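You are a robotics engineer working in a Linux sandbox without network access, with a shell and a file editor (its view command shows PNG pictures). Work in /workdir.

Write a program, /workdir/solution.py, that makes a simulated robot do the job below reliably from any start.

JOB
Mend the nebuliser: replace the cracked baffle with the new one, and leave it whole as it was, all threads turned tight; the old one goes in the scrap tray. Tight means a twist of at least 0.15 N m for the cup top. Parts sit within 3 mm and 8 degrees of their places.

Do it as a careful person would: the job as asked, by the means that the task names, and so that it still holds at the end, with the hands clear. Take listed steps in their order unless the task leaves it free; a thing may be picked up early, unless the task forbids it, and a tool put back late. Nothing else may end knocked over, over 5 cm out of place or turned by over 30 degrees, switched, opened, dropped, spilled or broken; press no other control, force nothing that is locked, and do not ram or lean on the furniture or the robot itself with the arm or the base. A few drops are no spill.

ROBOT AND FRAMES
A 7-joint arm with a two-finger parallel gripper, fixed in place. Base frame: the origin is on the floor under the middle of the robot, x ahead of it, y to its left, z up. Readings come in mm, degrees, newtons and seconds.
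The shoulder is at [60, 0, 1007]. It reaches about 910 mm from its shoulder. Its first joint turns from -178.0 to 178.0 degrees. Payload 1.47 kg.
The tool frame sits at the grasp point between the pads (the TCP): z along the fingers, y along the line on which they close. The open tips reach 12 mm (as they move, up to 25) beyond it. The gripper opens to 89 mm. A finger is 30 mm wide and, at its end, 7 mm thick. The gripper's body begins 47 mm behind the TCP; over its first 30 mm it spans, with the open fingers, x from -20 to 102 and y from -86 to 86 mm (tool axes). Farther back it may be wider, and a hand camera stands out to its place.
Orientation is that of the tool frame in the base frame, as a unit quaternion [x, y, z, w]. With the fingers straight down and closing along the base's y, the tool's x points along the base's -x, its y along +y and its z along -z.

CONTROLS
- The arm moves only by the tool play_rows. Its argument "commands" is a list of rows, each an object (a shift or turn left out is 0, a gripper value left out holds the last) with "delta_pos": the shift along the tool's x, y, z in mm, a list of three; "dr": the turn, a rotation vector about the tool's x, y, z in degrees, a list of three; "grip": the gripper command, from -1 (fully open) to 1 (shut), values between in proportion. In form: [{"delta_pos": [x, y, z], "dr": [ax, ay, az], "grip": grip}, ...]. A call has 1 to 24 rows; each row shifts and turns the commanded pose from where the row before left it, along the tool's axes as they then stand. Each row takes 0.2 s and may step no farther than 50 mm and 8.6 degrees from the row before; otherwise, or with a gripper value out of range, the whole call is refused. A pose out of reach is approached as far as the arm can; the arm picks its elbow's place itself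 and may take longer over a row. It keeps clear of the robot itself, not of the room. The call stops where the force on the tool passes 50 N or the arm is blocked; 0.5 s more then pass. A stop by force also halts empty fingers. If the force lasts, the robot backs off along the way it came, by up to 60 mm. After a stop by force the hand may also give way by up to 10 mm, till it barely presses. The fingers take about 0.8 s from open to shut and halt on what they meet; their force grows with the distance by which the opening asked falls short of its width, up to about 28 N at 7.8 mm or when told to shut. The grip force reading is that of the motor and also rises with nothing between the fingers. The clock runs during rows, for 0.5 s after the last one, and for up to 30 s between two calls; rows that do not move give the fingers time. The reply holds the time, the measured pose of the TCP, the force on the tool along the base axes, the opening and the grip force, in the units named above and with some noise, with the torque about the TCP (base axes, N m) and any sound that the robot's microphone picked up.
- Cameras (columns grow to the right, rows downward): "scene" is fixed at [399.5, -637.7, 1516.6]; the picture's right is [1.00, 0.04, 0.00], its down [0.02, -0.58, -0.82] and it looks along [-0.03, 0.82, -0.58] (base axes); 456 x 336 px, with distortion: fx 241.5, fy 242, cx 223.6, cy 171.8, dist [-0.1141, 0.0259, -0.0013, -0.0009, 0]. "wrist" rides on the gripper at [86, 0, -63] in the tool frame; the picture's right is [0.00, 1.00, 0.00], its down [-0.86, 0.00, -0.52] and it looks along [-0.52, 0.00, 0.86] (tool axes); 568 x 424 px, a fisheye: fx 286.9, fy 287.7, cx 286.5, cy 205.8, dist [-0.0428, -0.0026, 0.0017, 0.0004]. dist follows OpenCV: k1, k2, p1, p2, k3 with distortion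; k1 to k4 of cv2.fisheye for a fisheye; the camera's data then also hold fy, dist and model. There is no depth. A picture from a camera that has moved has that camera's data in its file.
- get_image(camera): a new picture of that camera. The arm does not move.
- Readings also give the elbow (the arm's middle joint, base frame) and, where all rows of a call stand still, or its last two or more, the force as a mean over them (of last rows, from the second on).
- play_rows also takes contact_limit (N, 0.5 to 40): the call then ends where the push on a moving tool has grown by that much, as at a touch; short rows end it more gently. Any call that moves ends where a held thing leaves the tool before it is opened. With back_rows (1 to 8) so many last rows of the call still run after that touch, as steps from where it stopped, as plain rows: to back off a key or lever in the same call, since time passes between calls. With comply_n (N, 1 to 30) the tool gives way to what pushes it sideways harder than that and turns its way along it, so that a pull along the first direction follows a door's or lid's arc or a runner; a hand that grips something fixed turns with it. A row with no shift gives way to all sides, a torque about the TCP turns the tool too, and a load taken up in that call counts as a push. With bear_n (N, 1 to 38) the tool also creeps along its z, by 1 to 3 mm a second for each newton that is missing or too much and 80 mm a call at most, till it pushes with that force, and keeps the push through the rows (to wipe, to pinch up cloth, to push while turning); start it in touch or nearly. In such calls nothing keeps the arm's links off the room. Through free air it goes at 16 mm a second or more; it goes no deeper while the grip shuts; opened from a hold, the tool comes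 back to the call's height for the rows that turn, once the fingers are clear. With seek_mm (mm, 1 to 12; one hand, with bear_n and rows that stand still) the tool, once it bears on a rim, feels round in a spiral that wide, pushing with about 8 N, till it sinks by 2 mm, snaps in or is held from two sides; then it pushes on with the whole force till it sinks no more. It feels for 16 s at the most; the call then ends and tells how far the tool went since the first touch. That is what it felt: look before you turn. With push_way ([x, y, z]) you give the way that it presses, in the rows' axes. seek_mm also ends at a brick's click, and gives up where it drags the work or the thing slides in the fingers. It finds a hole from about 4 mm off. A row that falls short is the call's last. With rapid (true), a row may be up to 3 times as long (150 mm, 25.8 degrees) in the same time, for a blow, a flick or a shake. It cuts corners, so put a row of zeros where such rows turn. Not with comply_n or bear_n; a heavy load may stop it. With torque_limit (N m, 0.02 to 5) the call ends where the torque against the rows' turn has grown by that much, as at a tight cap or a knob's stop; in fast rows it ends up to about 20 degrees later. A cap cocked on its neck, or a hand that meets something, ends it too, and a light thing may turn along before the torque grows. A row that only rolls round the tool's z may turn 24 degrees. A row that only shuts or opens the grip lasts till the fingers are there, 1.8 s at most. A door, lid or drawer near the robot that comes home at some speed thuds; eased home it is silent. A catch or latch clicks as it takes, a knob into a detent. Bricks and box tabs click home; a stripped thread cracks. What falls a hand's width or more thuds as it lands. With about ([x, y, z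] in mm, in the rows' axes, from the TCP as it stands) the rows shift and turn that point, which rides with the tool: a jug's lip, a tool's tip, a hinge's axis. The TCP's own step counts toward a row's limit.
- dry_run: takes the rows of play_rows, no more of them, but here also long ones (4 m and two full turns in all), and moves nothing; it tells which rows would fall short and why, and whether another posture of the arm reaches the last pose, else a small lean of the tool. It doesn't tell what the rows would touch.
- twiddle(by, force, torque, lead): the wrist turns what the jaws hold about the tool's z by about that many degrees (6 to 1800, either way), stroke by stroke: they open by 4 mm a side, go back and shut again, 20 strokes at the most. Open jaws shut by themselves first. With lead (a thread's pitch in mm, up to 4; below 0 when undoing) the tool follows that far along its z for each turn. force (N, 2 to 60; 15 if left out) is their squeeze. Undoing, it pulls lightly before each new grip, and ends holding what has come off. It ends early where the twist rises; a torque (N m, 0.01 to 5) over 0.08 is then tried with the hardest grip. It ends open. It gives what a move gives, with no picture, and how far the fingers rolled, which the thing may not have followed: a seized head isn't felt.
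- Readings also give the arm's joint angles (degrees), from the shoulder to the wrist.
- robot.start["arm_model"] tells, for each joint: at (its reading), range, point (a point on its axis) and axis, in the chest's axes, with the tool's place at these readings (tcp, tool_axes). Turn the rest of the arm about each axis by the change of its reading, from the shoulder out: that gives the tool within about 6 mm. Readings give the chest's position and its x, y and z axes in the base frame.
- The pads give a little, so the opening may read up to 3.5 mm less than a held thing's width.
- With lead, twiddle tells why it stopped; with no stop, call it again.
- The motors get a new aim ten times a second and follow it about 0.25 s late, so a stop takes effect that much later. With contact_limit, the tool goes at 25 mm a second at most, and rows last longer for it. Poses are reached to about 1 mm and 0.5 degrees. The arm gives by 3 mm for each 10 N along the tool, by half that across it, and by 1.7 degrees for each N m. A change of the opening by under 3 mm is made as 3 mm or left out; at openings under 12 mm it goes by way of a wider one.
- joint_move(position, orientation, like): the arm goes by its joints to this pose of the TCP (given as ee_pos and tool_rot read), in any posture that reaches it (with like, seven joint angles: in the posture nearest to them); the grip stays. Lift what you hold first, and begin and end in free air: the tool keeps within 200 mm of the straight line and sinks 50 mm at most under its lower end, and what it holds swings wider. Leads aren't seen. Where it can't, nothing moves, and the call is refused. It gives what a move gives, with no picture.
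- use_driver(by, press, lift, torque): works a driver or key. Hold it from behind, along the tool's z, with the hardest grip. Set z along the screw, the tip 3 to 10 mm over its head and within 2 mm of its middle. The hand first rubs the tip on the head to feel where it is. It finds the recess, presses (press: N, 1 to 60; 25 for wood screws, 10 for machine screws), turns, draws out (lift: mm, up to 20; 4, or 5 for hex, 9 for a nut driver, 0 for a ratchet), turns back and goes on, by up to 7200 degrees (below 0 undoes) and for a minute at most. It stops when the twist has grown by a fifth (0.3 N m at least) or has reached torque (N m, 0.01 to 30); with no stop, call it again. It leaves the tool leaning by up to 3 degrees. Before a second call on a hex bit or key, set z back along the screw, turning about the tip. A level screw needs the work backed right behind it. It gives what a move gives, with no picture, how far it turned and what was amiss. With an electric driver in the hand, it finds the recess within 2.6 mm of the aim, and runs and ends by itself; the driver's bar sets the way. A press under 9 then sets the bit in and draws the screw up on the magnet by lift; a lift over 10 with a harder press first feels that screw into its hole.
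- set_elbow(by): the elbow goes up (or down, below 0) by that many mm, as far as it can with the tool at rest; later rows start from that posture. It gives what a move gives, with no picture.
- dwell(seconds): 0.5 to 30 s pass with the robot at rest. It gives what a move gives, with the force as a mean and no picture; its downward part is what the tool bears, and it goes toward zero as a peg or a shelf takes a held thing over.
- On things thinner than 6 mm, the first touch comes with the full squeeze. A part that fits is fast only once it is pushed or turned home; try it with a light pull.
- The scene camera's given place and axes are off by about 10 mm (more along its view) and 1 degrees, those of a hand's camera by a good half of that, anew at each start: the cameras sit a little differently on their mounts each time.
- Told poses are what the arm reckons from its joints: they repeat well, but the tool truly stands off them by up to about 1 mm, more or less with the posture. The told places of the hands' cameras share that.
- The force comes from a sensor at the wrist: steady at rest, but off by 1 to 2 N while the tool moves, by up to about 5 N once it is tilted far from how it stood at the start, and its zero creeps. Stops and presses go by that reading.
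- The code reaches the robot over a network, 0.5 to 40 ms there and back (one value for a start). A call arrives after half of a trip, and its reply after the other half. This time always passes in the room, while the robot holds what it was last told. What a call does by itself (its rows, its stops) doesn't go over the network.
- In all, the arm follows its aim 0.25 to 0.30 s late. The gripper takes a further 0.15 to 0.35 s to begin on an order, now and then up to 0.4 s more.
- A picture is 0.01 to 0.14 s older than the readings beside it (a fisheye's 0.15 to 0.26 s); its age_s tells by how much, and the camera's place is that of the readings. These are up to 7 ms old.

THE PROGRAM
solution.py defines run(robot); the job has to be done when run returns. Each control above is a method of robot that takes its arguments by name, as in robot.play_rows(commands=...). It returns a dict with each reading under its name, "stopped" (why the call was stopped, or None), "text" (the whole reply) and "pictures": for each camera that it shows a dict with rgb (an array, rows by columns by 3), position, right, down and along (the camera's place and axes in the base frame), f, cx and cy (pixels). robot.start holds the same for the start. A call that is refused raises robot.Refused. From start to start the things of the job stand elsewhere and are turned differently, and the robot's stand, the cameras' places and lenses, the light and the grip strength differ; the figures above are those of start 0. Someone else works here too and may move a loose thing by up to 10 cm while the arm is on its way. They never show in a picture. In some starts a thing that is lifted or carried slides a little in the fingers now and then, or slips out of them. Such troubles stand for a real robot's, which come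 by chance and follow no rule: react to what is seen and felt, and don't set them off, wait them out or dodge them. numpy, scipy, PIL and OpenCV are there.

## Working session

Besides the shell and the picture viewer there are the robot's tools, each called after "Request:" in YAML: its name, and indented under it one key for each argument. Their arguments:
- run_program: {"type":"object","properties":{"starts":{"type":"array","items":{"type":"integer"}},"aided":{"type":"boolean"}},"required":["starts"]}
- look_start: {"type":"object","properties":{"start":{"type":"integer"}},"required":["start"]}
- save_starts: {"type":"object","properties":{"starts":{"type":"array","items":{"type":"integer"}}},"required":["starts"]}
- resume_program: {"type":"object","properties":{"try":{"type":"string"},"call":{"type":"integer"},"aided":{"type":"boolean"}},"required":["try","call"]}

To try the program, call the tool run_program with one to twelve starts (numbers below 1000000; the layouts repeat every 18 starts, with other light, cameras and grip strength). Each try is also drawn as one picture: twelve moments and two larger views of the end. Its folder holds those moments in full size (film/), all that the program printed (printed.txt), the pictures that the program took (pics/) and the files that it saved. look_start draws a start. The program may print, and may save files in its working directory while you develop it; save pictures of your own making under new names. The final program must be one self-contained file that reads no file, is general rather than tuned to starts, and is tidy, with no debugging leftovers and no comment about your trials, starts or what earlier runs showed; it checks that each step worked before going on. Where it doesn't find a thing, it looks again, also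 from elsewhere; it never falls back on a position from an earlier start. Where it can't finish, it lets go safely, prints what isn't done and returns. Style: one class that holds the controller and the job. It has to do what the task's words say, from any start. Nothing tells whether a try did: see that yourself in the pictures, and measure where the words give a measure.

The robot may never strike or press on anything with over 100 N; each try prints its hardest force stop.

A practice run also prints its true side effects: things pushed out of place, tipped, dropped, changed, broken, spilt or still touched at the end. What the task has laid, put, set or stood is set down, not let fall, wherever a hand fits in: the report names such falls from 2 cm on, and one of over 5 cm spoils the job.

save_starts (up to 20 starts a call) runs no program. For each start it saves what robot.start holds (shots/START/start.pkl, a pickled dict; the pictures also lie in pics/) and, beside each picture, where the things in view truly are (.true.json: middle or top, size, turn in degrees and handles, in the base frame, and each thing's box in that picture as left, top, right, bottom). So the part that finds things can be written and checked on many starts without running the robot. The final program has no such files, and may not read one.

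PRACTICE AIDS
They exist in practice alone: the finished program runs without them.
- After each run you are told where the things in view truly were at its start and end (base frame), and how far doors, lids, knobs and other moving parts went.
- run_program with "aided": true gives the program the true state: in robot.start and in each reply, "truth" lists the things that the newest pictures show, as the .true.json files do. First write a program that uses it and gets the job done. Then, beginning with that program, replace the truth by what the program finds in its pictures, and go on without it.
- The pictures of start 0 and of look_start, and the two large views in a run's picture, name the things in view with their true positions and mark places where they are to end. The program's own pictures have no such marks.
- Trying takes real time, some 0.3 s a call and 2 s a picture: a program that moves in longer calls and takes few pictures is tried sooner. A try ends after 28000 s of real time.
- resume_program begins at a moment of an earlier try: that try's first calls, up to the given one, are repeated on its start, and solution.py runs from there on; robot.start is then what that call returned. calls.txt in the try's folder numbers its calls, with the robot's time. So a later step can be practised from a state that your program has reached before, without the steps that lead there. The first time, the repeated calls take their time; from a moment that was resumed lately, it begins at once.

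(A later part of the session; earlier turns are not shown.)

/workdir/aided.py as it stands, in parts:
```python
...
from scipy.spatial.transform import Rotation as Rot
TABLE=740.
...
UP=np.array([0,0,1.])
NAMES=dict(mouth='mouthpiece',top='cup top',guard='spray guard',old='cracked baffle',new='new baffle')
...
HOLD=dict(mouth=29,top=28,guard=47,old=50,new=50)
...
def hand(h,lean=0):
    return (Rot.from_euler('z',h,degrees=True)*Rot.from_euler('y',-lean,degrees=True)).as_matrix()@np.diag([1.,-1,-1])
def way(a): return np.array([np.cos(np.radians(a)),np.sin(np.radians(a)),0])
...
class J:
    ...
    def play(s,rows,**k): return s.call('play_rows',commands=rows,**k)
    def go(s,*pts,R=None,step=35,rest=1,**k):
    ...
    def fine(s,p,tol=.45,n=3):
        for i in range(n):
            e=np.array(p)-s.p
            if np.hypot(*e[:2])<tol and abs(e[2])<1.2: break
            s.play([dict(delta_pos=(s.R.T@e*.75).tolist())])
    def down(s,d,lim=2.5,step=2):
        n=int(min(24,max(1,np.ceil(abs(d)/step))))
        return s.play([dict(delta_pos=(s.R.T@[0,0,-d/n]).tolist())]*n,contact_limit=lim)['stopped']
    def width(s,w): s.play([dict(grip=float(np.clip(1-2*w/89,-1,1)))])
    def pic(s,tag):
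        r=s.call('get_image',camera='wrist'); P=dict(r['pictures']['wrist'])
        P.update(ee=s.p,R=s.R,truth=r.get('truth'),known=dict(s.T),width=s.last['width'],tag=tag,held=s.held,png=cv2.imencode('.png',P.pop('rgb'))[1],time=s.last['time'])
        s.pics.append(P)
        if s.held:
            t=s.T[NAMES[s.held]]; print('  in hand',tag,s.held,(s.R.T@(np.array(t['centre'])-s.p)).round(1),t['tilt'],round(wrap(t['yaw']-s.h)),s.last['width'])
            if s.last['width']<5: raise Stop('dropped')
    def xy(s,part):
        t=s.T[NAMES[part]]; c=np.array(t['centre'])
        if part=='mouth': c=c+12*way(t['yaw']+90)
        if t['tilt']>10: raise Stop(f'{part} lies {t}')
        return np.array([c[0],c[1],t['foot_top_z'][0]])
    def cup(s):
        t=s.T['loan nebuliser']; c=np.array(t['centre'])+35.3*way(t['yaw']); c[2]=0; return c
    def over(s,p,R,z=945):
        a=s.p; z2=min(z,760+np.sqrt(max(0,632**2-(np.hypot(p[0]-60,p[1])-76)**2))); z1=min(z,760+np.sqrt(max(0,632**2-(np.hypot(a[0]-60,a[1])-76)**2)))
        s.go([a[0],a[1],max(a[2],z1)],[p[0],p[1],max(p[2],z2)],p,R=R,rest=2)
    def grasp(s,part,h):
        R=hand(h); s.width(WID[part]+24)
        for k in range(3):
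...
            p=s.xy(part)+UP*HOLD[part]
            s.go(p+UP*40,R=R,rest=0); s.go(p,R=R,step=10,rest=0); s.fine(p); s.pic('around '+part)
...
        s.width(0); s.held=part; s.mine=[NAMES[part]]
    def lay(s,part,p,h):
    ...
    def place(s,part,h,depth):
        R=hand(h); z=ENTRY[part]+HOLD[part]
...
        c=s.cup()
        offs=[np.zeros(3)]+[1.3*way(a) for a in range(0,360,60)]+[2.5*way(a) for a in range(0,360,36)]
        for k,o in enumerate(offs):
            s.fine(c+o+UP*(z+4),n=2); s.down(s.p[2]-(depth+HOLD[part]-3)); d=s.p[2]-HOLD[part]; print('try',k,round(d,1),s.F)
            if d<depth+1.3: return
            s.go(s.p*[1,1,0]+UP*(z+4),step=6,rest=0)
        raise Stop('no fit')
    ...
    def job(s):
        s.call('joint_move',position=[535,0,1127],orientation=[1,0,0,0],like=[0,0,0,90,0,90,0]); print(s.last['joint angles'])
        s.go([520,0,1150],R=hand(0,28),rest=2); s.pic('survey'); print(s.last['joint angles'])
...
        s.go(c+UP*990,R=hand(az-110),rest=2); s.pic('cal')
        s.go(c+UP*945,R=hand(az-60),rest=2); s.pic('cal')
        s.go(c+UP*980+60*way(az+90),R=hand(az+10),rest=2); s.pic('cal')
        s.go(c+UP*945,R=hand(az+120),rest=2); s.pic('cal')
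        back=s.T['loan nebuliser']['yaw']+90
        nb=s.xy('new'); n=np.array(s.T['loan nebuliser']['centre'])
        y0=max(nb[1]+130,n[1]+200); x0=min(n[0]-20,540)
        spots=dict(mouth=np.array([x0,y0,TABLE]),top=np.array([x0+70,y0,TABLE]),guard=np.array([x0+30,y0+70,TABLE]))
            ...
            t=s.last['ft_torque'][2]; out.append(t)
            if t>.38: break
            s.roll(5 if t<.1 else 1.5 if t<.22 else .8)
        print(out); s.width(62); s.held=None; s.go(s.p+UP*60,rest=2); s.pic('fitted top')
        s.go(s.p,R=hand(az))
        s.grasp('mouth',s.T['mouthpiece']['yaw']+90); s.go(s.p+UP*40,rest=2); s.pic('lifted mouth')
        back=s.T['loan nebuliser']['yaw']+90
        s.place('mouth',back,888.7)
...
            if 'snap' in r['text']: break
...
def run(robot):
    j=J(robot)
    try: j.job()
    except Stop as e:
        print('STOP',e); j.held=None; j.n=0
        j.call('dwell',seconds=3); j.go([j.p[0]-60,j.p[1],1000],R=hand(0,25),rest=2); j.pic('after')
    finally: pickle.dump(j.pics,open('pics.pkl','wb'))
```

View /workdir/pics/a.png

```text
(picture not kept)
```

```bash
cd /workdir; python3 - <<'E'
s=open('aided.py').read()
s=s.replace("TABLE=740.\n","TABLE=740.\nLOG=open('log.txt','w')\nimport builtins\ndef print(*a): builtins.print(*a,file=LOG,flush=True)\n")
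s=s.replace("s.go([470,0,1130],R=hand(0,22),rest=2)","s.go([520,0,1150],R=hand(0,28),rest=2)")
s=s.replace("""        s.over(s.xy(part)+UP*(HOLD[part]+55),R); s.pic('look '+part)
        p=s.xy(part)+UP*HOLD[part]
        s.go(p+UP*40,R=R,rest=0); s.go(p,R=R,step=10,rest=0); s.fine(p); s.pic('around '+part)
""","""        for k in range(3):
            s.over(s.xy(part)+UP*(HOLD[part]+55),R,z=945 if k==0 else s.p[2]+50); s.pic('look '+part)
            p=s.xy(part)+UP*HOLD[part]
            s.go(p+UP*40,R=R,rest=0); s.go(p,R=R,step=10,rest=0); s.fine(p); s.pic('around '+part)
            if np.linalg.norm(p-s.xy(part)-UP*HOLD[part])<2.5: break
""")
s=s.replace("s.over(s.cup()+UP*(z+35),R); s.pic('aim '+part)","s.over(s.cup()+UP*max(z+35,935)-35*way(h),R); s.pic('aim '+part)")
s=s.replace("s.go(s.cup()+UP*(z+6),R=R,step=10,rest=0)","s.go(s.cup()+UP*(z+25),s.cup()+UP*(z+6),R=R,step=12,rest=1); s.pic('near '+part)")
s=s.replace("s.go(c-60*way(az)+UP*1010,R=hand(az,25),rest=2); s.pic('cal')","s.go(c-125*way(back)+UP*980,R=hand(back,40),rest=2); s.pic('cal')")
s=s.replace("c=s.cup(); az=np.degrees(np.arctan2(c[1],c[0]))\n","c=s.cup(); az=np.degrees(np.arctan2(c[1],c[0])); back=s.T['loan nebuliser']['yaw']+90\n")
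a=s.index("        for n in (8,12,16,20,24):"); b=s.index("def run(robot)")
s=s[:a]+"""        s.play([{}]*8,bear_n=11,comply_n=2); print('press',s.p[2]-29,s.F,round(s.h-back,1))
        s.pic('pressed mouth'); s.width(50); s.held=None; s.go(s.p+UP*45,rest=0); s.width(0)
        s.go(s.cup()+3*way(back)+UP*948,R=hand(back),rest=0); s.down(14); print('top at',s.p[2]-25)
        for n in (16,22,28,33,38):
            r=s.play([{}]*7,bear_n=n,comply_n=2); print('push',n,s.p[2]-25,s.F)
            if 'snap' in r['text']: break
        s.go(s.p+UP*30,rest=0); s.width(89); s.go(s.cup()+UP*965,rest=2); s.pic('fitted mouth')
        s.go(c-125*way(back)+UP*980,R=hand(back,40),rest=2); s.pic('front'); print('END',s.T['mouthpiece'],back-90)
"""+s[b:]
open('aided.py','w').write(s)
E
cp aided.py solution.py
```

```text
(no output)
```

Request:
run_program:
  starts: [0,1,4,5,6,7,8,11,12,13,14,15]
  aided: true

```text
start 0: the program ran to its end; ended at 332 s after 237 calls; force stops 2, the hardest at 71 N; side effects: nb top is still touched; picture: runs/016_start0/film.png
truly, at the start (base frame, mm): loan nebuliser middle [608.0, -31.0, 797.0], turned -73.0 degrees; new baffle middle [686.0, 165.0, 764.0], turned -97.0 degrees; cup top middle [619.0, -65.0, 868.0], turned -73.0 degrees; mouthpiece middle [607.0, -68.0, 898.0], turned -73.0 degrees; scrap tray inside top [738.0, -240.0, 744.0], turned -107.0 degrees
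truly, at the end (base frame, mm): loan nebuliser middle [606.0, -32.0, 797.0], turned -74.0 degrees; new baffle middle [616.0, -65.0, 852.0], turned -125.0 degrees; spray guard middle [617.0, -65.0, 853.0], turned -74.0 degrees; cup top middle [563.0, -66.0, 989.0], turned -48.0 degrees; mouthpiece middle [527.0, 111.0, 759.0], turned -40.0 degrees; cracked baffle middle [719.0, -234.0, 764.0], turned -107.0 degrees; scrap tray inside top [738.0, -240.0, 744.0], turned -107.0 degrees; scrap tray middle [738.0, -240.0, 755.0], turned -107.0 degrees; white spares tray middle [686.0, 165.0, 744.0], turned -97.0 degrees

start 1: the program ran to its end; ended at 248 s after 191 calls; force stops 0; side effects: nb baffle is still touched; picture: runs/016_start1/film.png
truly, at the start (base frame, mm): loan nebuliser middle [608.0, 26.0, 797.0], turned -71.0 degrees; new baffle middle [638.0, 274.0, 764.0], turned 97.0 degrees; cup top middle [619.0, -7.0, 868.0], turned -71.0 degrees; mouthpiece middle [608.0, -11.0, 898.0], turned -71.0 degrees; scrap tray inside top [621.0, -222.0, 744.0], turned -73.0 degrees; green t-shirt middle [547.0, -463.0, 792.0], its own corners (two of the hem, then the upper outer ends) [[658.0, -438.0, 795.0], [654.0, -514.0, 789.0], [575.0, -530.0, 791.0], [578.0, -401.0, 792.0]], the middle of its top edge [659.0, -461.0, 791.0], 28% lying open; folded green t-shirt middle [566.0, -460.0, 771.0], turned -89.0 degrees; scrap tray middle [621.0, -222.0, 755.0], turned -73.0 degrees; folded green t-shirt middle [565.0, -468.0, 750.0], turned -91.0 degrees
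truly, at the end (base frame, mm): loan nebuliser middle [608.0, 26.0, 797.0], turned -71.0 degrees; new baffle middle [574.0, -9.0, 972.0], turned 48.0 degrees; spray guard middle [539.0, 404.0, 758.0], turned -40.0 degrees; cup top middle [533.0, -121.0, 763.0], turned -82.0 degrees; mouthpiece middle [526.0, 167.0, 759.0], turned -40.0 degrees; cracked baffle middle [621.0, -221.0, 764.0], turned -109.0 degrees; scrap tray inside top [621.0, -222.0, 744.0], turned -73.0 degrees; scrap tray middle [621.0, -222.0, 755.0], turned -73.0 degrees; nebuliser leaflet middle [853.0, 78.0, 873.0], turned -100.0 degrees; white spares tray middle [635.0, 230.0, 744.0], turned -91.0 degrees

start 4: the program ran to its end; ended at 346 s after 238 calls; force stops 0; side effects: nb top is still touched; picture: runs/016_start4/film.png
truly, at the start (base frame, mm): loan nebuliser middle [507.0, 30.0, 797.0], turned -78.0 degrees; new baffle middle [561.0, 261.0, 764.0], turned 92.0 degrees; cup top middle [514.0, -4.0, 868.0], turned -78.0 degrees; mouthpiece middle [502.0, -7.0, 898.0], turned -78.0 degrees; scrap tray inside top [569.0, -209.0, 744.0], turned -118.0 degrees
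truly, at the end (base frame, mm): loan nebuliser middle [504.0, 30.0, 797.0], turned -81.0 degrees; new baffle middle [509.0, -4.0, 852.0], turned 57.0 degrees; spray guard middle [510.0, -5.0, 853.0], turned -88.0 degrees; cup top middle [461.0, -7.0, 992.0], turned -48.0 degrees; mouthpiece middle [479.0, 384.0, 759.0], turned -49.0 degrees; cracked baffle middle [569.0, -209.0, 764.0], turned -110.0 degrees; scrap tray inside top [569.0, -209.0, 744.0], turned -118.0 degrees; scrap tray middle [569.0, -209.0, 755.0], turned -118.0 degrees; white spares tray middle [543.0, 219.0, 744.0], turned -103.0 degrees; nebuliser leaflet middle [791.0, -19.0, 873.0], turned -91.0 degrees

start 5: the program crashed; ended at 236 s after 155 calls; force stops 0; side effects: none; picture: runs/016_start5/film.png
truly, at the start (base frame, mm): loan nebuliser middle [689.0, 77.0, 797.0], turned -75.0 degrees; new baffle middle [595.0, 318.0, 764.0], turned 20.0 degrees; cup top middle [698.0, 43.0, 868.0], turned -75.0 degrees; mouthpiece middle [687.0, 40.0, 898.0], turned -75.0 degrees; scrap tray inside top [668.0, -164.0, 744.0], turned -81.0 degrees
truly, at the end (base frame, mm): loan nebuliser middle [689.0, 77.0, 797.0], turned -75.0 degrees; new baffle middle [699.0, 43.0, 852.0], turned -10.0 degrees; spray guard middle [699.0, 43.0, 853.0], turned -76.0 degrees; cup top middle [638.0, 545.0, 763.0], turned -7.0 degrees; mouthpiece middle [532.0, 518.0, 759.0], turned -40.0 degrees; cracked baffle middle [668.0, -165.0, 764.0], turned -104.0 degrees; scrap tray inside top [668.0, -164.0, 744.0], turned -81.0 degrees; white spares tray middle [626.0, 330.0, 744.0], turned -74.0 degrees; nebuliser leaflet middle [903.0, 55.0, 873.0], turned -90.0 degrees
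Traceback (most recent call last):
  File "solution.py", line 182, in run
    try: j.job()
         ~~~~~^^
  File "solution.py", line 155, in job
    s.grasp('top',40 if spots['top'][1]>c[1] else -40); s.go(s.p+UP*40,rest=2); s.pic('lifted top')
    ~~~~~~~^^^^^^^^^^^^^^^^^^^^^^^^^^^^^^^^^^^^^^^^^^^
  File "solution.py", line 84, in grasp
    s.go(p+UP*40,R=R,rest=0); s.go(p,R=R,step=10,rest=0); s.fine(p); s.pic('around '+part)
                                                          ~~~~~~^^^
  File "solution.py", line 57, in fine
    s.play([dict(delta_pos=(s.R.T@e*.75).tolist())])
    ~~~~~~^^^^^^^^^^^^^^^^^^^^^^^^^^^^^^^^^^^^^^^^^^
  File "solution.py", line 39, in play
    def play(s,rows,**k): return s.call('play_rows',commands=rows,**k)
                                 ~~~~~~^^^^^^^^^^^^^^^^^^^^^^^^^^^^^^^
  File "solution.py", line 29, in call
    r=getattr(s.r,name)(**k)
Refused: row 1 steps farther than a row can; nothing moved

start 6: the program ran to its end; ended at 337 s after 241 calls; force stops 0; side effects: none; picture: runs/016_start6/film.png
truly, at the start (base frame, mm): loan nebuliser middle [444.0, -62.0, 797.0], turned -122.0 degrees; new baffle middle [538.0, 184.0, 764.0], turned -32.0 degrees; cup top middle [425.0, -92.0, 868.0], turned -122.0 degrees; mouthpiece middle [415.0, -85.0, 898.0], turned -122.0 degrees; scrap tray inside top [495.0, -310.0, 744.0], turned -118.0 degrees; scrap tray middle [495.0, -310.0, 755.0], turned -118.0 degrees; green t-shirt middle [447.0, -563.0, 792.0], its own corners (two of the hem, then the upper outer ends) [[557.0, -538.0, 795.0], [554.0, -614.0, 789.0], [475.0, -630.0, 791.0], [478.0, -501.0, 792.0]], the middle of its top edge [559.0, -561.0, 791.0], 28% lying open; folded green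 t-shirt middle [466.0, -560.0, 771.0], turned -89.0 degrees
truly, at the end (base frame, mm): loan nebuliser middle [443.0, -62.0, 797.0], turned -122.0 degrees; cup top middle [424.0, -92.0, 868.0], turned 59.0 degrees; mouthpiece middle [414.0, -85.0, 898.0], turned -123.0 degrees; cracked baffle middle [495.0, -310.0, 764.0], turned -122.0 degrees; scrap tray inside top [495.0, -310.0, 744.0], turned -118.0 degrees; white spares tray middle [522.0, 178.0, 744.0], turned -67.0 degrees; scrap tray middle [495.0, -310.0, 755.0], turned -118.0 degrees; nebuliser leaflet middle [734.0, -64.0, 873.0], turned -93.0 degrees

start 7: the program ran to its end; ended at 351 s after 257 calls; force stops 0; side effects: none; picture: runs/016_start7/film.png
truly, at the start (base frame, mm): loan nebuliser middle [564.0, -87.0, 797.0], turned -68.0 degrees; new baffle middle [550.0, 167.0, 764.0], turned -23.0 degrees; cup top middle [577.0, -119.0, 868.0], turned -68.0 degrees; mouthpiece middle [566.0, -124.0, 898.0], turned -68.0 degrees; scrap tray inside top [558.0, -331.0, 744.0], turned -103.0 degrees; white spares tray middle [582.0, 173.0, 744.0], turned -59.0 degrees
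truly, at the end (base frame, mm): loan nebuliser middle [564.0, -87.0, 797.0], turned -68.0 degrees; cup top middle [577.0, -119.0, 868.0], turned 112.0 degrees; mouthpiece middle [566.0, -124.0, 898.0], turned -68.0 degrees; cracked baffle middle [558.0, -331.0, 764.0], turned -120.0 degrees; scrap tray inside top [558.0, -331.0, 744.0], turned -103.0 degrees; scrap tray middle [558.0, -331.0, 755.0], turned -103.0 degrees; nebuliser leaflet middle [826.0, -169.0, 873.0], turned -85.0 degrees; white spares tray middle [582.0, 173.0, 744.0], turned -59.0 degrees; green t-shirt middle [497.0, -563.0, 792.0], its own corners (two of the hem, then the upper outer ends) [[607.0, -538.0, 795.0], [604.0, -614.0, 789.0], [525.0, -630.0, 791.0], [528.0, -501.0, 792.0]], the middle of its top edge [609.0, -561.0, 791.0], 28% lying open; folded green t-shirt middle [516.0, -560.0, 771.0], turned -89.0 degrees

start 8: the program ran to its end; ended at 358 s after 269 calls; force stops 0; side effects: nb mouth on the floor; picture: runs/016_start8/film.png
truly, at the start (base frame, mm): loan nebuliser middle [527.0, -55.0, 797.0], turned -100.0 degrees; new baffle middle [611.0, 155.0, 764.0], turned 134.0 degrees; cup top middle [521.0, -90.0, 868.0], turned -100.0 degrees; mouthpiece middle [509.0, -87.0, 898.0], turned -100.0 degrees; scrap tray inside top [607.0, -301.0, 744.0], turned -67.0 degrees
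truly, at the end (base frame, mm): loan nebuliser middle [527.0, -57.0, 797.0], turned -102.0 degrees; new baffle middle [520.0, -91.0, 852.0], turned 86.0 degrees; cup top middle [520.0, -91.0, 868.0], turned 79.0 degrees; mouthpiece middle [280.0, 6.0, 12.0], turned -17.0 degrees; cracked baffle middle [608.0, -303.0, 764.0], turned -117.0 degrees; scrap tray inside top [607.0, -301.0, 744.0], turned -67.0 degrees; scrap tray middle [607.0, -301.0, 755.0], turned -67.0 degrees; white spares tray middle [637.0, 144.0, 744.0], turned -92.0 degrees

start 11: the program ran to its end; ended at 366 s after 265 calls; force stops 0; side effects: none; picture: runs/016_start11/film.png
truly, at the start (base frame, mm): loan nebuliser middle [558.0, 8.0, 797.0], turned -107.0 degrees; new baffle middle [504.0, 255.0, 764.0], turned 93.0 degrees; cup top middle [548.0, -25.0, 868.0], turned -107.0 degrees; mouthpiece middle [536.0, -22.0, 898.0], turned -107.0 degrees; scrap tray inside top [569.0, -212.0, 744.0], turned -81.0 degrees; green t-shirt middle [447.0, -463.0, 792.0], its own corners (two of the hem, then the upper outer ends) [[557.0, -438.0, 795.0], [554.0, -514.0, 789.0], [475.0, -530.0, 791.0], [478.0, -401.0, 792.0]], the middle of its top edge [559.0, -461.0, 791.0], 28% lying open; folded green t-shirt middle [466.0, -460.0, 771.0], turned -89.0 degrees; folded green t-shirt middle [465.0, -468.0, 750.0], turned -91.0 degrees; scrap tray middle [569.0, -212.0, 755.0], turned -81.0 degrees
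truly, at the end (base frame, mm): loan nebuliser middle [558.0, 8.0, 797.0], turned -107.0 degrees; cup top middle [547.0, -26.0, 868.0], turned -84.0 degrees; mouthpiece middle [535.0, -22.0, 898.0], turned -106.0 degrees; cracked baffle middle [569.0, -211.0, 764.0], turned -111.0 degrees; scrap tray inside top [569.0, -212.0, 744.0], turned -81.0 degrees; white spares tray middle [532.0, 220.0, 744.0], turned -93.0 degrees; scrap tray middle [569.0, -212.0, 755.0], turned -81.0 degrees; nebuliser leaflet middle [774.0, 10.0, 873.0], turned -93.0 degrees

start 12: the program ran to its end; ended at 321 s after 221 calls; force stops 0; side effects: none; picture: runs/016_start12/film.png
truly, at the start (base frame, mm): loan nebuliser middle [481.0, 35.0, 797.0], turned -88.0 degrees; new baffle middle [512.0, 300.0, 764.0], turned -175.0 degrees; cup top middle [482.0, 0.0, 868.0], turned -88.0 degrees; mouthpiece middle [469.0, 0.0, 898.0], turned -88.0 degrees; scrap tray inside top [515.0, -214.0, 744.0], turned -119.0 degrees; white spares tray middle [492.0, 287.0, 744.0], turned -98.0 degrees
truly, at the end (base frame, mm): loan nebuliser middle [480.0, 35.0, 797.0], turned -89.0 degrees; cup top middle [481.0, 0.0, 868.0], turned 94.0 degrees; mouthpiece middle [518.0, 448.0, 752.0], turned -168.0 degrees; cracked baffle middle [515.0, -214.0, 764.0], turned -125.0 degrees; scrap tray inside top [515.0, -214.0, 744.0], turned -119.0 degrees; white spares tray middle [492.0, 287.0, 744.0], turned -98.0 degrees

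start 13: the program ran to its end; ended at 361 s after 250 calls; force stops 0; side effects: nb mouth on the floor; picture: runs/016_start13/film.png
truly, at the start (base frame, mm): loan nebuliser middle [492.0, 59.0, 797.0], turned -73.0 degrees; new baffle middle [563.0, 311.0, 764.0], turned -20.0 degrees; cup top middle [503.0, 25.0, 868.0], turned -73.0 degrees; mouthpiece middle [491.0, 22.0, 898.0], turned -73.0 degrees; scrap tray inside top [562.0, -172.0, 744.0], turned -65.0 degrees
truly, at the end (base frame, mm): loan nebuliser middle [492.0, 58.0, 797.0], turned -73.0 degrees; new baffle middle [502.0, 24.0, 852.0], turned -48.0 degrees; cup top middle [502.0, 25.0, 868.0], turned 107.0 degrees; mouthpiece middle [40.0, -185.0, 59.0], turned -75.0 degrees; cracked baffle middle [562.0, -172.0, 764.0], turned -106.0 degrees; scrap tray inside top [562.0, -172.0, 744.0], turned -65.0 degrees; scrap tray middle [562.0, -172.0, 755.0], turned -65.0 degrees; nebuliser leaflet middle [762.0, 58.0, 873.0], turned -90.0 degrees; white spares tray middle [553.0, 316.0, 744.0], turned -92.0 degrees

start 14: the program ran to its end; ended at 344 s after 242 calls; force stops 1, the hardest at 50 N; side effects: none; picture: runs/016_start14/film.png
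truly, at the start (base frame, mm): loan nebuliser middle [535.0, -23.0, 797.0], turned -99.0 degrees; new baffle middle [504.0, 166.0, 764.0], turned -91.0 degrees; cup top middle [529.0, -58.0, 868.0], turned -99.0 degrees; mouthpiece middle [517.0, -56.0, 898.0], turned -99.0 degrees; scrap tray inside top [539.0, -252.0, 744.0], turned -113.0 degrees; scrap tray middle [539.0, -252.0, 755.0], turned -113.0 degrees; green t-shirt middle [447.0, -513.0, 792.0], its own corners (two of the hem, then the upper outer ends) [[558.0, -488.0, 795.0], [554.0, -564.0, 789.0], [475.0, -580.0, 791.0], [478.0, -451.0, 792.0]], the middle of its top edge [559.0, -511.0, 791.0], 28% lying open; folded green t-shirt middle [466.0, -510.0, 771.0], turned -89.0 degrees
truly, at the end (base frame, mm): loan nebuliser middle [534.0, -24.0, 797.0], turned -100.0 degrees; cup top middle [528.0, -58.0, 868.0], turned 79.0 degrees; mouthpiece middle [516.0, -56.0, 898.0], turned -100.0 degrees; cracked baffle middle [539.0, -252.0, 764.0], turned -115.0 degrees; scrap tray inside top [539.0, -252.0, 744.0], turned -113.0 degrees; white spares tray middle [504.0, 166.0, 744.0], turned -91.0 degrees; scrap tray middle [539.0, -252.0, 755.0], turned -113.0 degrees; nebuliser leaflet middle [778.0, -37.0, 873.0], turned -95.0 degrees

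start 15: the program ran to its end; ended at 355 s after 250 calls; force stops 0; side effects: none; picture: runs/016_start15/film.png
truly, at the start (base frame, mm): loan nebuliser middle [539.0, -50.0, 797.0], turned -104.0 degrees; new baffle middle [538.0, 202.0, 764.0], turned -17.0 degrees; cup top middle [531.0, -84.0, 868.0], turned -104.0 degrees; mouthpiece middle [519.0, -81.0, 898.0], turned -104.0 degrees; scrap tray inside top [562.0, -300.0, 744.0], turned -99.0 degrees
truly, at the end (base frame, mm): loan nebuliser middle [539.0, -50.0, 797.0], turned -104.0 degrees; cup top middle [531.0, -84.0, 868.0], turned 70.0 degrees; mouthpiece middle [519.0, -81.0, 898.0], turned -104.0 degrees; cracked baffle middle [562.0, -300.0, 764.0], turned -117.0 degrees; scrap tray inside top [562.0, -300.0, 744.0], turned -99.0 degrees; white spares tray middle [568.0, 165.0, 744.0], turned -91.0 degrees; scrap tray middle [562.0, -300.0, 755.0], turned -99.0 degrees; nebuliser leaflet middle [770.0, -140.0, 873.0], turned -90.0 degrees
```

```bash
cd /workdir; for d in runs/016*; do echo == $d; grep -E "MOVED|STOP|ALONG True|#" $d/log.txt | grep -vE "heard: (pop|snap)'\]" | cut -c1-260; grep -E "^push" $d/log.txt | tail -1;  grep -c "^try" $d/log.txt; done
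```

```text
== runs/016_start0
  # 162 227.0 [ 535.7 -181.2  780.3] 68.7 ['stops so far: 1, the hardest at 50 N', 'stopped in row 5: the force on the tool passed its limit at 50 N (the readings are from after the stop); the commanded pose is now the measured one']
  # 163 228.1 [ 534.6 -181.8  775.3] 68.7 ['stops so far: 2, the hardest at 71 N', 'stopped in row 1: the force on the tool passed its limit at 71 N (the readings are from after the stop); the commanded pose is now the measured one']
  # 164 228.8 [ 535.3 -182.3  774.8] 69.4 ['stops so far: 2, the hardest at 71 N']
  # 165 229.6 [ 536.1 -182.5  773.7] 70.0 ['stops so far: 2, the hardest at 71 N']
MOVED 231.5 cup top [535.0, -182.0, 763.0] [539.0, -182.0, 763.0] -85.0 0
  # 167 231.5 [ 540.6 -183.2  775.1] 43.5 ['stops so far: 2, the hardest at 71 N']
  # 168 232.9 [ 535.9 -182.7  805.1] 43.5 ['stops so far: 2, the hardest at 71 N']
  # 170 235.9 [618.  -65.2 944.6] 43.5 ['stops so far: 2, the hardest at 71 N']
  # 171 240.2 [617.7 -64.8 944.6] 43.5 ['stops so far: 2, the hardest at 71 N']
  # 172 242.0 [646.4 -84.9 935. ] 43.5 ['stops so far: 2, the hardest at 71 N']
  # 174 244.0 [617.6 -63.7 905.7] 43.5 ['stops so far: 2, the hardest at 71 N']
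  # 176 244.8 [618.  -64.9 904.8] 43.5 ['stops so far: 2, the hardest at 71 N']
  # 177 247.4 [617.9 -64.9 889.1] 43.5 ['stops so far: 2, the hardest at 71 N']
  # 178 248.6 [618.3 -64.7 904.5] 43.5 ['stops so far: 2, the hardest at 71 N']
  # 179 249.3 [618.3 -64.5 904.3] 43.5 ['stops so far: 2, the hardest at 71 N']
  # 180 250.1 [619.4 -64.7 904. ] 43.5 ['stops so far: 2, the hardest at 71 N']
  # 181 252.5 [619.3 -64.5 889. ] 43.5 ['stops so far: 2, the hardest at 71 N']
  # 182 253.7 [619.7 -65.8 904.5] 43.5 ['stops so far: 2, the hardest at 71 N']
  # 183 254.5 [618.6 -63.4 904.4] 43.5 ['stops so far: 2, the hardest at 71 N']
  # 184 257.0 [618.7 -63.4 889.2] 43.5 ['stops so far: 2, the hardest at 71 N']
  # 185 258.1 [618.9 -63.5 904.1] 43.5 ['stops so far: 2, the hardest at 71 N']
  # 186 258.9 [617.6 -63.2 903.5] 43.5 ['stops so far: 2, the hardest at 71 N']
  # 187 261.5 [618.  -63.  889.2] 43.5 ['stops so far: 2, the hardest at 71 N']
  # 188 262.7 [617.6 -63.4 904.2] 43.5 ['stops so far: 2, the hardest at 71 N']
  # 189 263.4 [616.5 -63.7 903.9] 43.5 ['stops so far: 2, the hardest at 71 N']
  # 190 264.2 [616.7 -64.8 903.9] 43.5 ['stops so far: 2, the hardest at 71 N']
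  # 191 266.6 [617.  -64.8 888.9] 43.5 ['stops so far: 2, the hardest at 71 N']
  # 192 267.8 [616.5 -64.3 903.9] 43.5 ['stops so far: 2, the hardest at 71 N']
  # 193 268.6 [617.5 -65.1 904. ] 43.5 ['stops so far: 2, the hardest at 71 N']
  # 194 269.3 [617.7 -66.1 904. ] 43.5 ['stops so far: 2, the hardest at 71 N']
  # 195 271.9 [617.5 -66.9 889. ] 43.5 ['stops so far: 2, the hardest at 71 N']
  # 196 273.0 [617.4 -66.3 904. ] 43.5 ['stops so far: 2, the hardest at 71 N']
  # 197 273.8 [618.4 -66.1 903.9] 43.5 ['stops so far: 2, the hardest at 71 N']
  # 198 276.3 [618.4 -65.5 889.1] 43.5 ['stops so far: 2, the hardest at 71 N']
  # 199 277.5 [618.6 -65.9 904.3] 43.5 ['stops so far: 2, the hardest at 71 N']
  # 200 278.2 [619.8 -64.9 903.8] 43.5 ['stops so far: 2, the hardest at 71 N']
  # 201 279.0 [619.7 -64.8 903.8] 43.5 ['stops so far: 2, the hardest at 71 N']
  # 202 281.5 [620.3 -64.1 888.9] 43.5 ['stops so far: 2, the hardest at 71 N']
  # 203 282.6 [619.7 -64.6 903.9] 43.5 ['stops so far: 2, the hardest at 71 N']
  # 204 283.4 [619.8 -63.1 903.6] 43.5 ['stops so far: 2, the hardest at 71 N']
  # 205 286.0 [620.1 -63.  888.9] 43.5 ['stops so far: 2, the hardest at 71 N']
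  # 206 287.1 [620.4 -63.1 903.8] 43.5 ['stops so far: 2, the hardest at 71 N']
  # 207 287.9 [618.6 -62.4 903.7] 43.5 ['stops so far: 2, the hardest at 71 N']
  # 208 290.5 [619.1 -62.5 889.1] 43.5 ['stops so far: 2, the hardest at 71 N']
  # 209 291.6 [618.8 -62.5 904.4] 43.5 ['stops so far: 2, the hardest at 71 N']
  # 210 292.4 [617.8 -62.7 903.8] 43.5 ['stops so far: 2, the hardest at 71 N']
  # 211 293.1 [616.8 -62.5 903.7] 43.5 ['stops so far: 2, the hardest at 71 N']
  # 212 295.6 [617.9 -61.7 889. ] 43.5 ['stops so far: 2, the hardest at 71 N']
  # 213 296.8 [617.1 -62.  904.3] 43.5 ['stops so far: 2, the hardest at 71 N']
  # 214 297.5 [616.1 -62.9 904. ] 43.5 ['stops so far: 2, the hardest at 71 N']
  # 215 300.2 [616.9 -62.5 885.7] 43.5 ['stops so far: 2, the hardest at 71 N']
MOVED 301.6 new baffle [619.0, -63.0, 852.0] [616.0, -65.0, 852.0] -125.0 0
MOVED 301.6 spray guard [620.0, -63.0, 853.0] [617.0, -65.0, 853.0] -74.0 0
  # 216 301.6 [616.1 -62.7 903.8] 43.5 ['stops so far: 2, the hardest at 71 N']
  # 217 302.4 [615.4 -64.1 903.8] 43.5 ['stops so far: 2, the hardest at 71 N']
  # 218 303.1 [615.3 -64.8 905. ] 43.5 ['stops so far: 2, the hardest at 71 N']
  # 219 305.8 [615.8 -63.9 888.9] 43.5 ['stops so far: 2, the hardest at 71 N']
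  # 220 306.9 [615.8 -64.3 903.6] 43.5 ['stops so far: 2, the hardest at 71 N']
  # 221 307.7 [615.7 -65.5 904.2] 43.5 ['stops so far: 2, the hardest at 71 N']
  # 222 308.5 [616.  -66.7 904.3] 43.5 ['stops so far: 2, the hardest at 71 N']
  # 223 311.0 [616.1 -66.1 888.9] 43.5 ['stops so far: 2, the hardest at 71 N']
  # 224 312.1 [615.5 -65.9 904.4] 43.5 ['stops so far: 2, the hardest at 71 N']
  # 225 312.9 [617.1 -67.  903.2] 43.5 ['stops so far: 2, the hardest at 71 N']
  # 226 315.5 [617.7 -67.4 888.9] 43.5 ['stops so far: 2, the hardest at 71 N']
  # 227 316.6 [617.4 -67.2 904.5] 43.5 ['stops so far: 2, the hardest at 71 N']
  # 228 317.4 [618.7 -67.1 903.7] 43.5 ['stops so far: 2, the hardest at 71 N']
  # 229 319.0 [618.2 -67.1 897.2] 43.5 ['stops so far: 2, the hardest at 71 N']
  # 230 319.9 [618.2 -67.1 904.2] 43.5 ['stops so far: 2, the hardest at 71 N']
  # 231 320.7 [619.3 -66.3 904. ] 43.5 ['stops so far: 2, the hardest at 71 N']
  # 232 321.5 [620.2 -66.3 904. ] 43.5 ['stops so far: 2, the hardest at 71 N']
  # 233 323.0 [619.8 -66.3 897.3] 43.5 ['stops so far: 2, the hardest at 71 N']
  # 234 324.0 [619.9 -66.3 904.2] 43.5 ['stops so far: 2, the hardest at 71 N']
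STOP no fit
  # 1 327.5 [619.8 -66.3 903.8] 43.5 ['stops so far: 2, the hardest at 71 N']
  # 2 332.1 [ 560.   -65.9 1000. ] 43.5 ['stops so far: 2, the hardest at 71 N']
19
== runs/016_start1
STOP no fit
17
== runs/016_start11
push 22 912.2 [-2.9 -1.2 21.1]
9
== runs/016_start12
MOVED 314.9 mouthpiece [453.0, 422.0, 759.0] [519.0, 449.0, 753.0] 115.0 92
STOP mouth lies {'name': 'mouthpiece', 'centre': [519.0, 449.0, 753.0], 'size': [27.0, 51.0, 39.0], 'yaw': 115.0, 'tilt': 92, 'foot_top_z': [739.0, 768.0]}
3
== runs/016_start13
MOVED 132.5 cracked baffle [502.0, 24.0, 852.0] [501.0, 24.0, 874.0] -73.0 0
ALONG True
MOVED 135.8 cracked baffle [501.0, 24.0, 874.0] [502.0, 24.0, 852.0] -73.0 0
  # 235 340.0 [502.   24.4 916. ] 50.0 ['heard: thud']
  # 236 340.9 [500.5  24.1 952.8] 50.0 ['heard: thud']
push 38 890.0 [ 0.  -0.6 37.4]
4
== runs/016_start14
MOVED 179.9 new baffle [504.0, 166.0, 764.0] [492.0, 138.0, 764.0] -93.0 0
  # 236 338.8 [532.1 -58.9 937.5] 0.0 ['heard: snap', 'stops so far: 1, the hardest at 50 N', 'stopped in row 4: the force on the tool passed its limit at 50 N (the readings are from after the stop); the commanded pose is now the measured one']
  # 237 339.6 [532.2 -59.3 967.2] 0.0 ['stops so far: 1, the hardest at 50 N']
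  # 238 341.2 [532.7 -59.3 967.5] 88.7 ['stops so far: 1, the hardest at 50 N']
  # 239 342.4 [527.9 -57.9 965. ] 88.7 ['stops so far: 1, the hardest at 50 N']
  # 241 344.4 [406.9 -36.5 980.3] 88.7 ['stops so far: 1, the hardest at 50 N']
push 28 912.5 [-0.9  0.1  1.3]
4
== runs/016_start15
push 16 911.9 [-0.2  0.2  8.6]
7
== runs/016_start4
MOVED 320.1 new baffle [512.0, -4.0, 852.0] [509.0, -4.0, 852.0] 57.0 0
STOP no fit
19
== runs/016_start5
MOVED 148.7 cup top [600.0, 469.0, 763.0] [635.0, 540.0, 763.0] -7.0 0
MOVED 153.2 cup top [636.0, 541.0, 763.0] [638.0, 545.0, 763.0] -7.0 0
  # 151 233.9 [653.3 403.6 856.2] 68.8 ['out of reach, approached as far as the arm can: row 12 (row 12: the arm is stretched; short by 8.0 mm and 0.0 degrees)']
  # 153 234.8 [651.3 409.  854.4] 68.8 ['out of reach, approached as far as the arm can: row 1 (row 1: the arm is stretched; short by 24.0 mm and 1.0 degrees)']
  # 154 236.4 [650.  411.9 851.2] 68.8 ['out of reach, approached as far as the arm can: row 1 (row 1: the arm is stretched; short by 5.0 mm and 0.0 degrees)']
2
== runs/016_start6
push 16 912.6 [-0.7  0.6  8.6]
4
== runs/016_start7
MOVED 180.1 new baffle [550.0, 167.0, 764.0] [561.0, 169.0, 764.0] -24.0 0
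MOVED 181.6 new baffle [561.0, 169.0, 764.0] [580.0, 173.0, 764.0] -28.0 0
push 22 911.8 [-4.8  1.3 21.9]
4
== runs/016_start8
  # 254 337.4 [518.9 -90.  917.6] 50.1 ['heard: thud']
  # 255 338.3 [517.5 -89.9 954.1] 50.1 ['heard: thud']
push 38 890.3 [ 0.1 -1.2 38.3]
10
```

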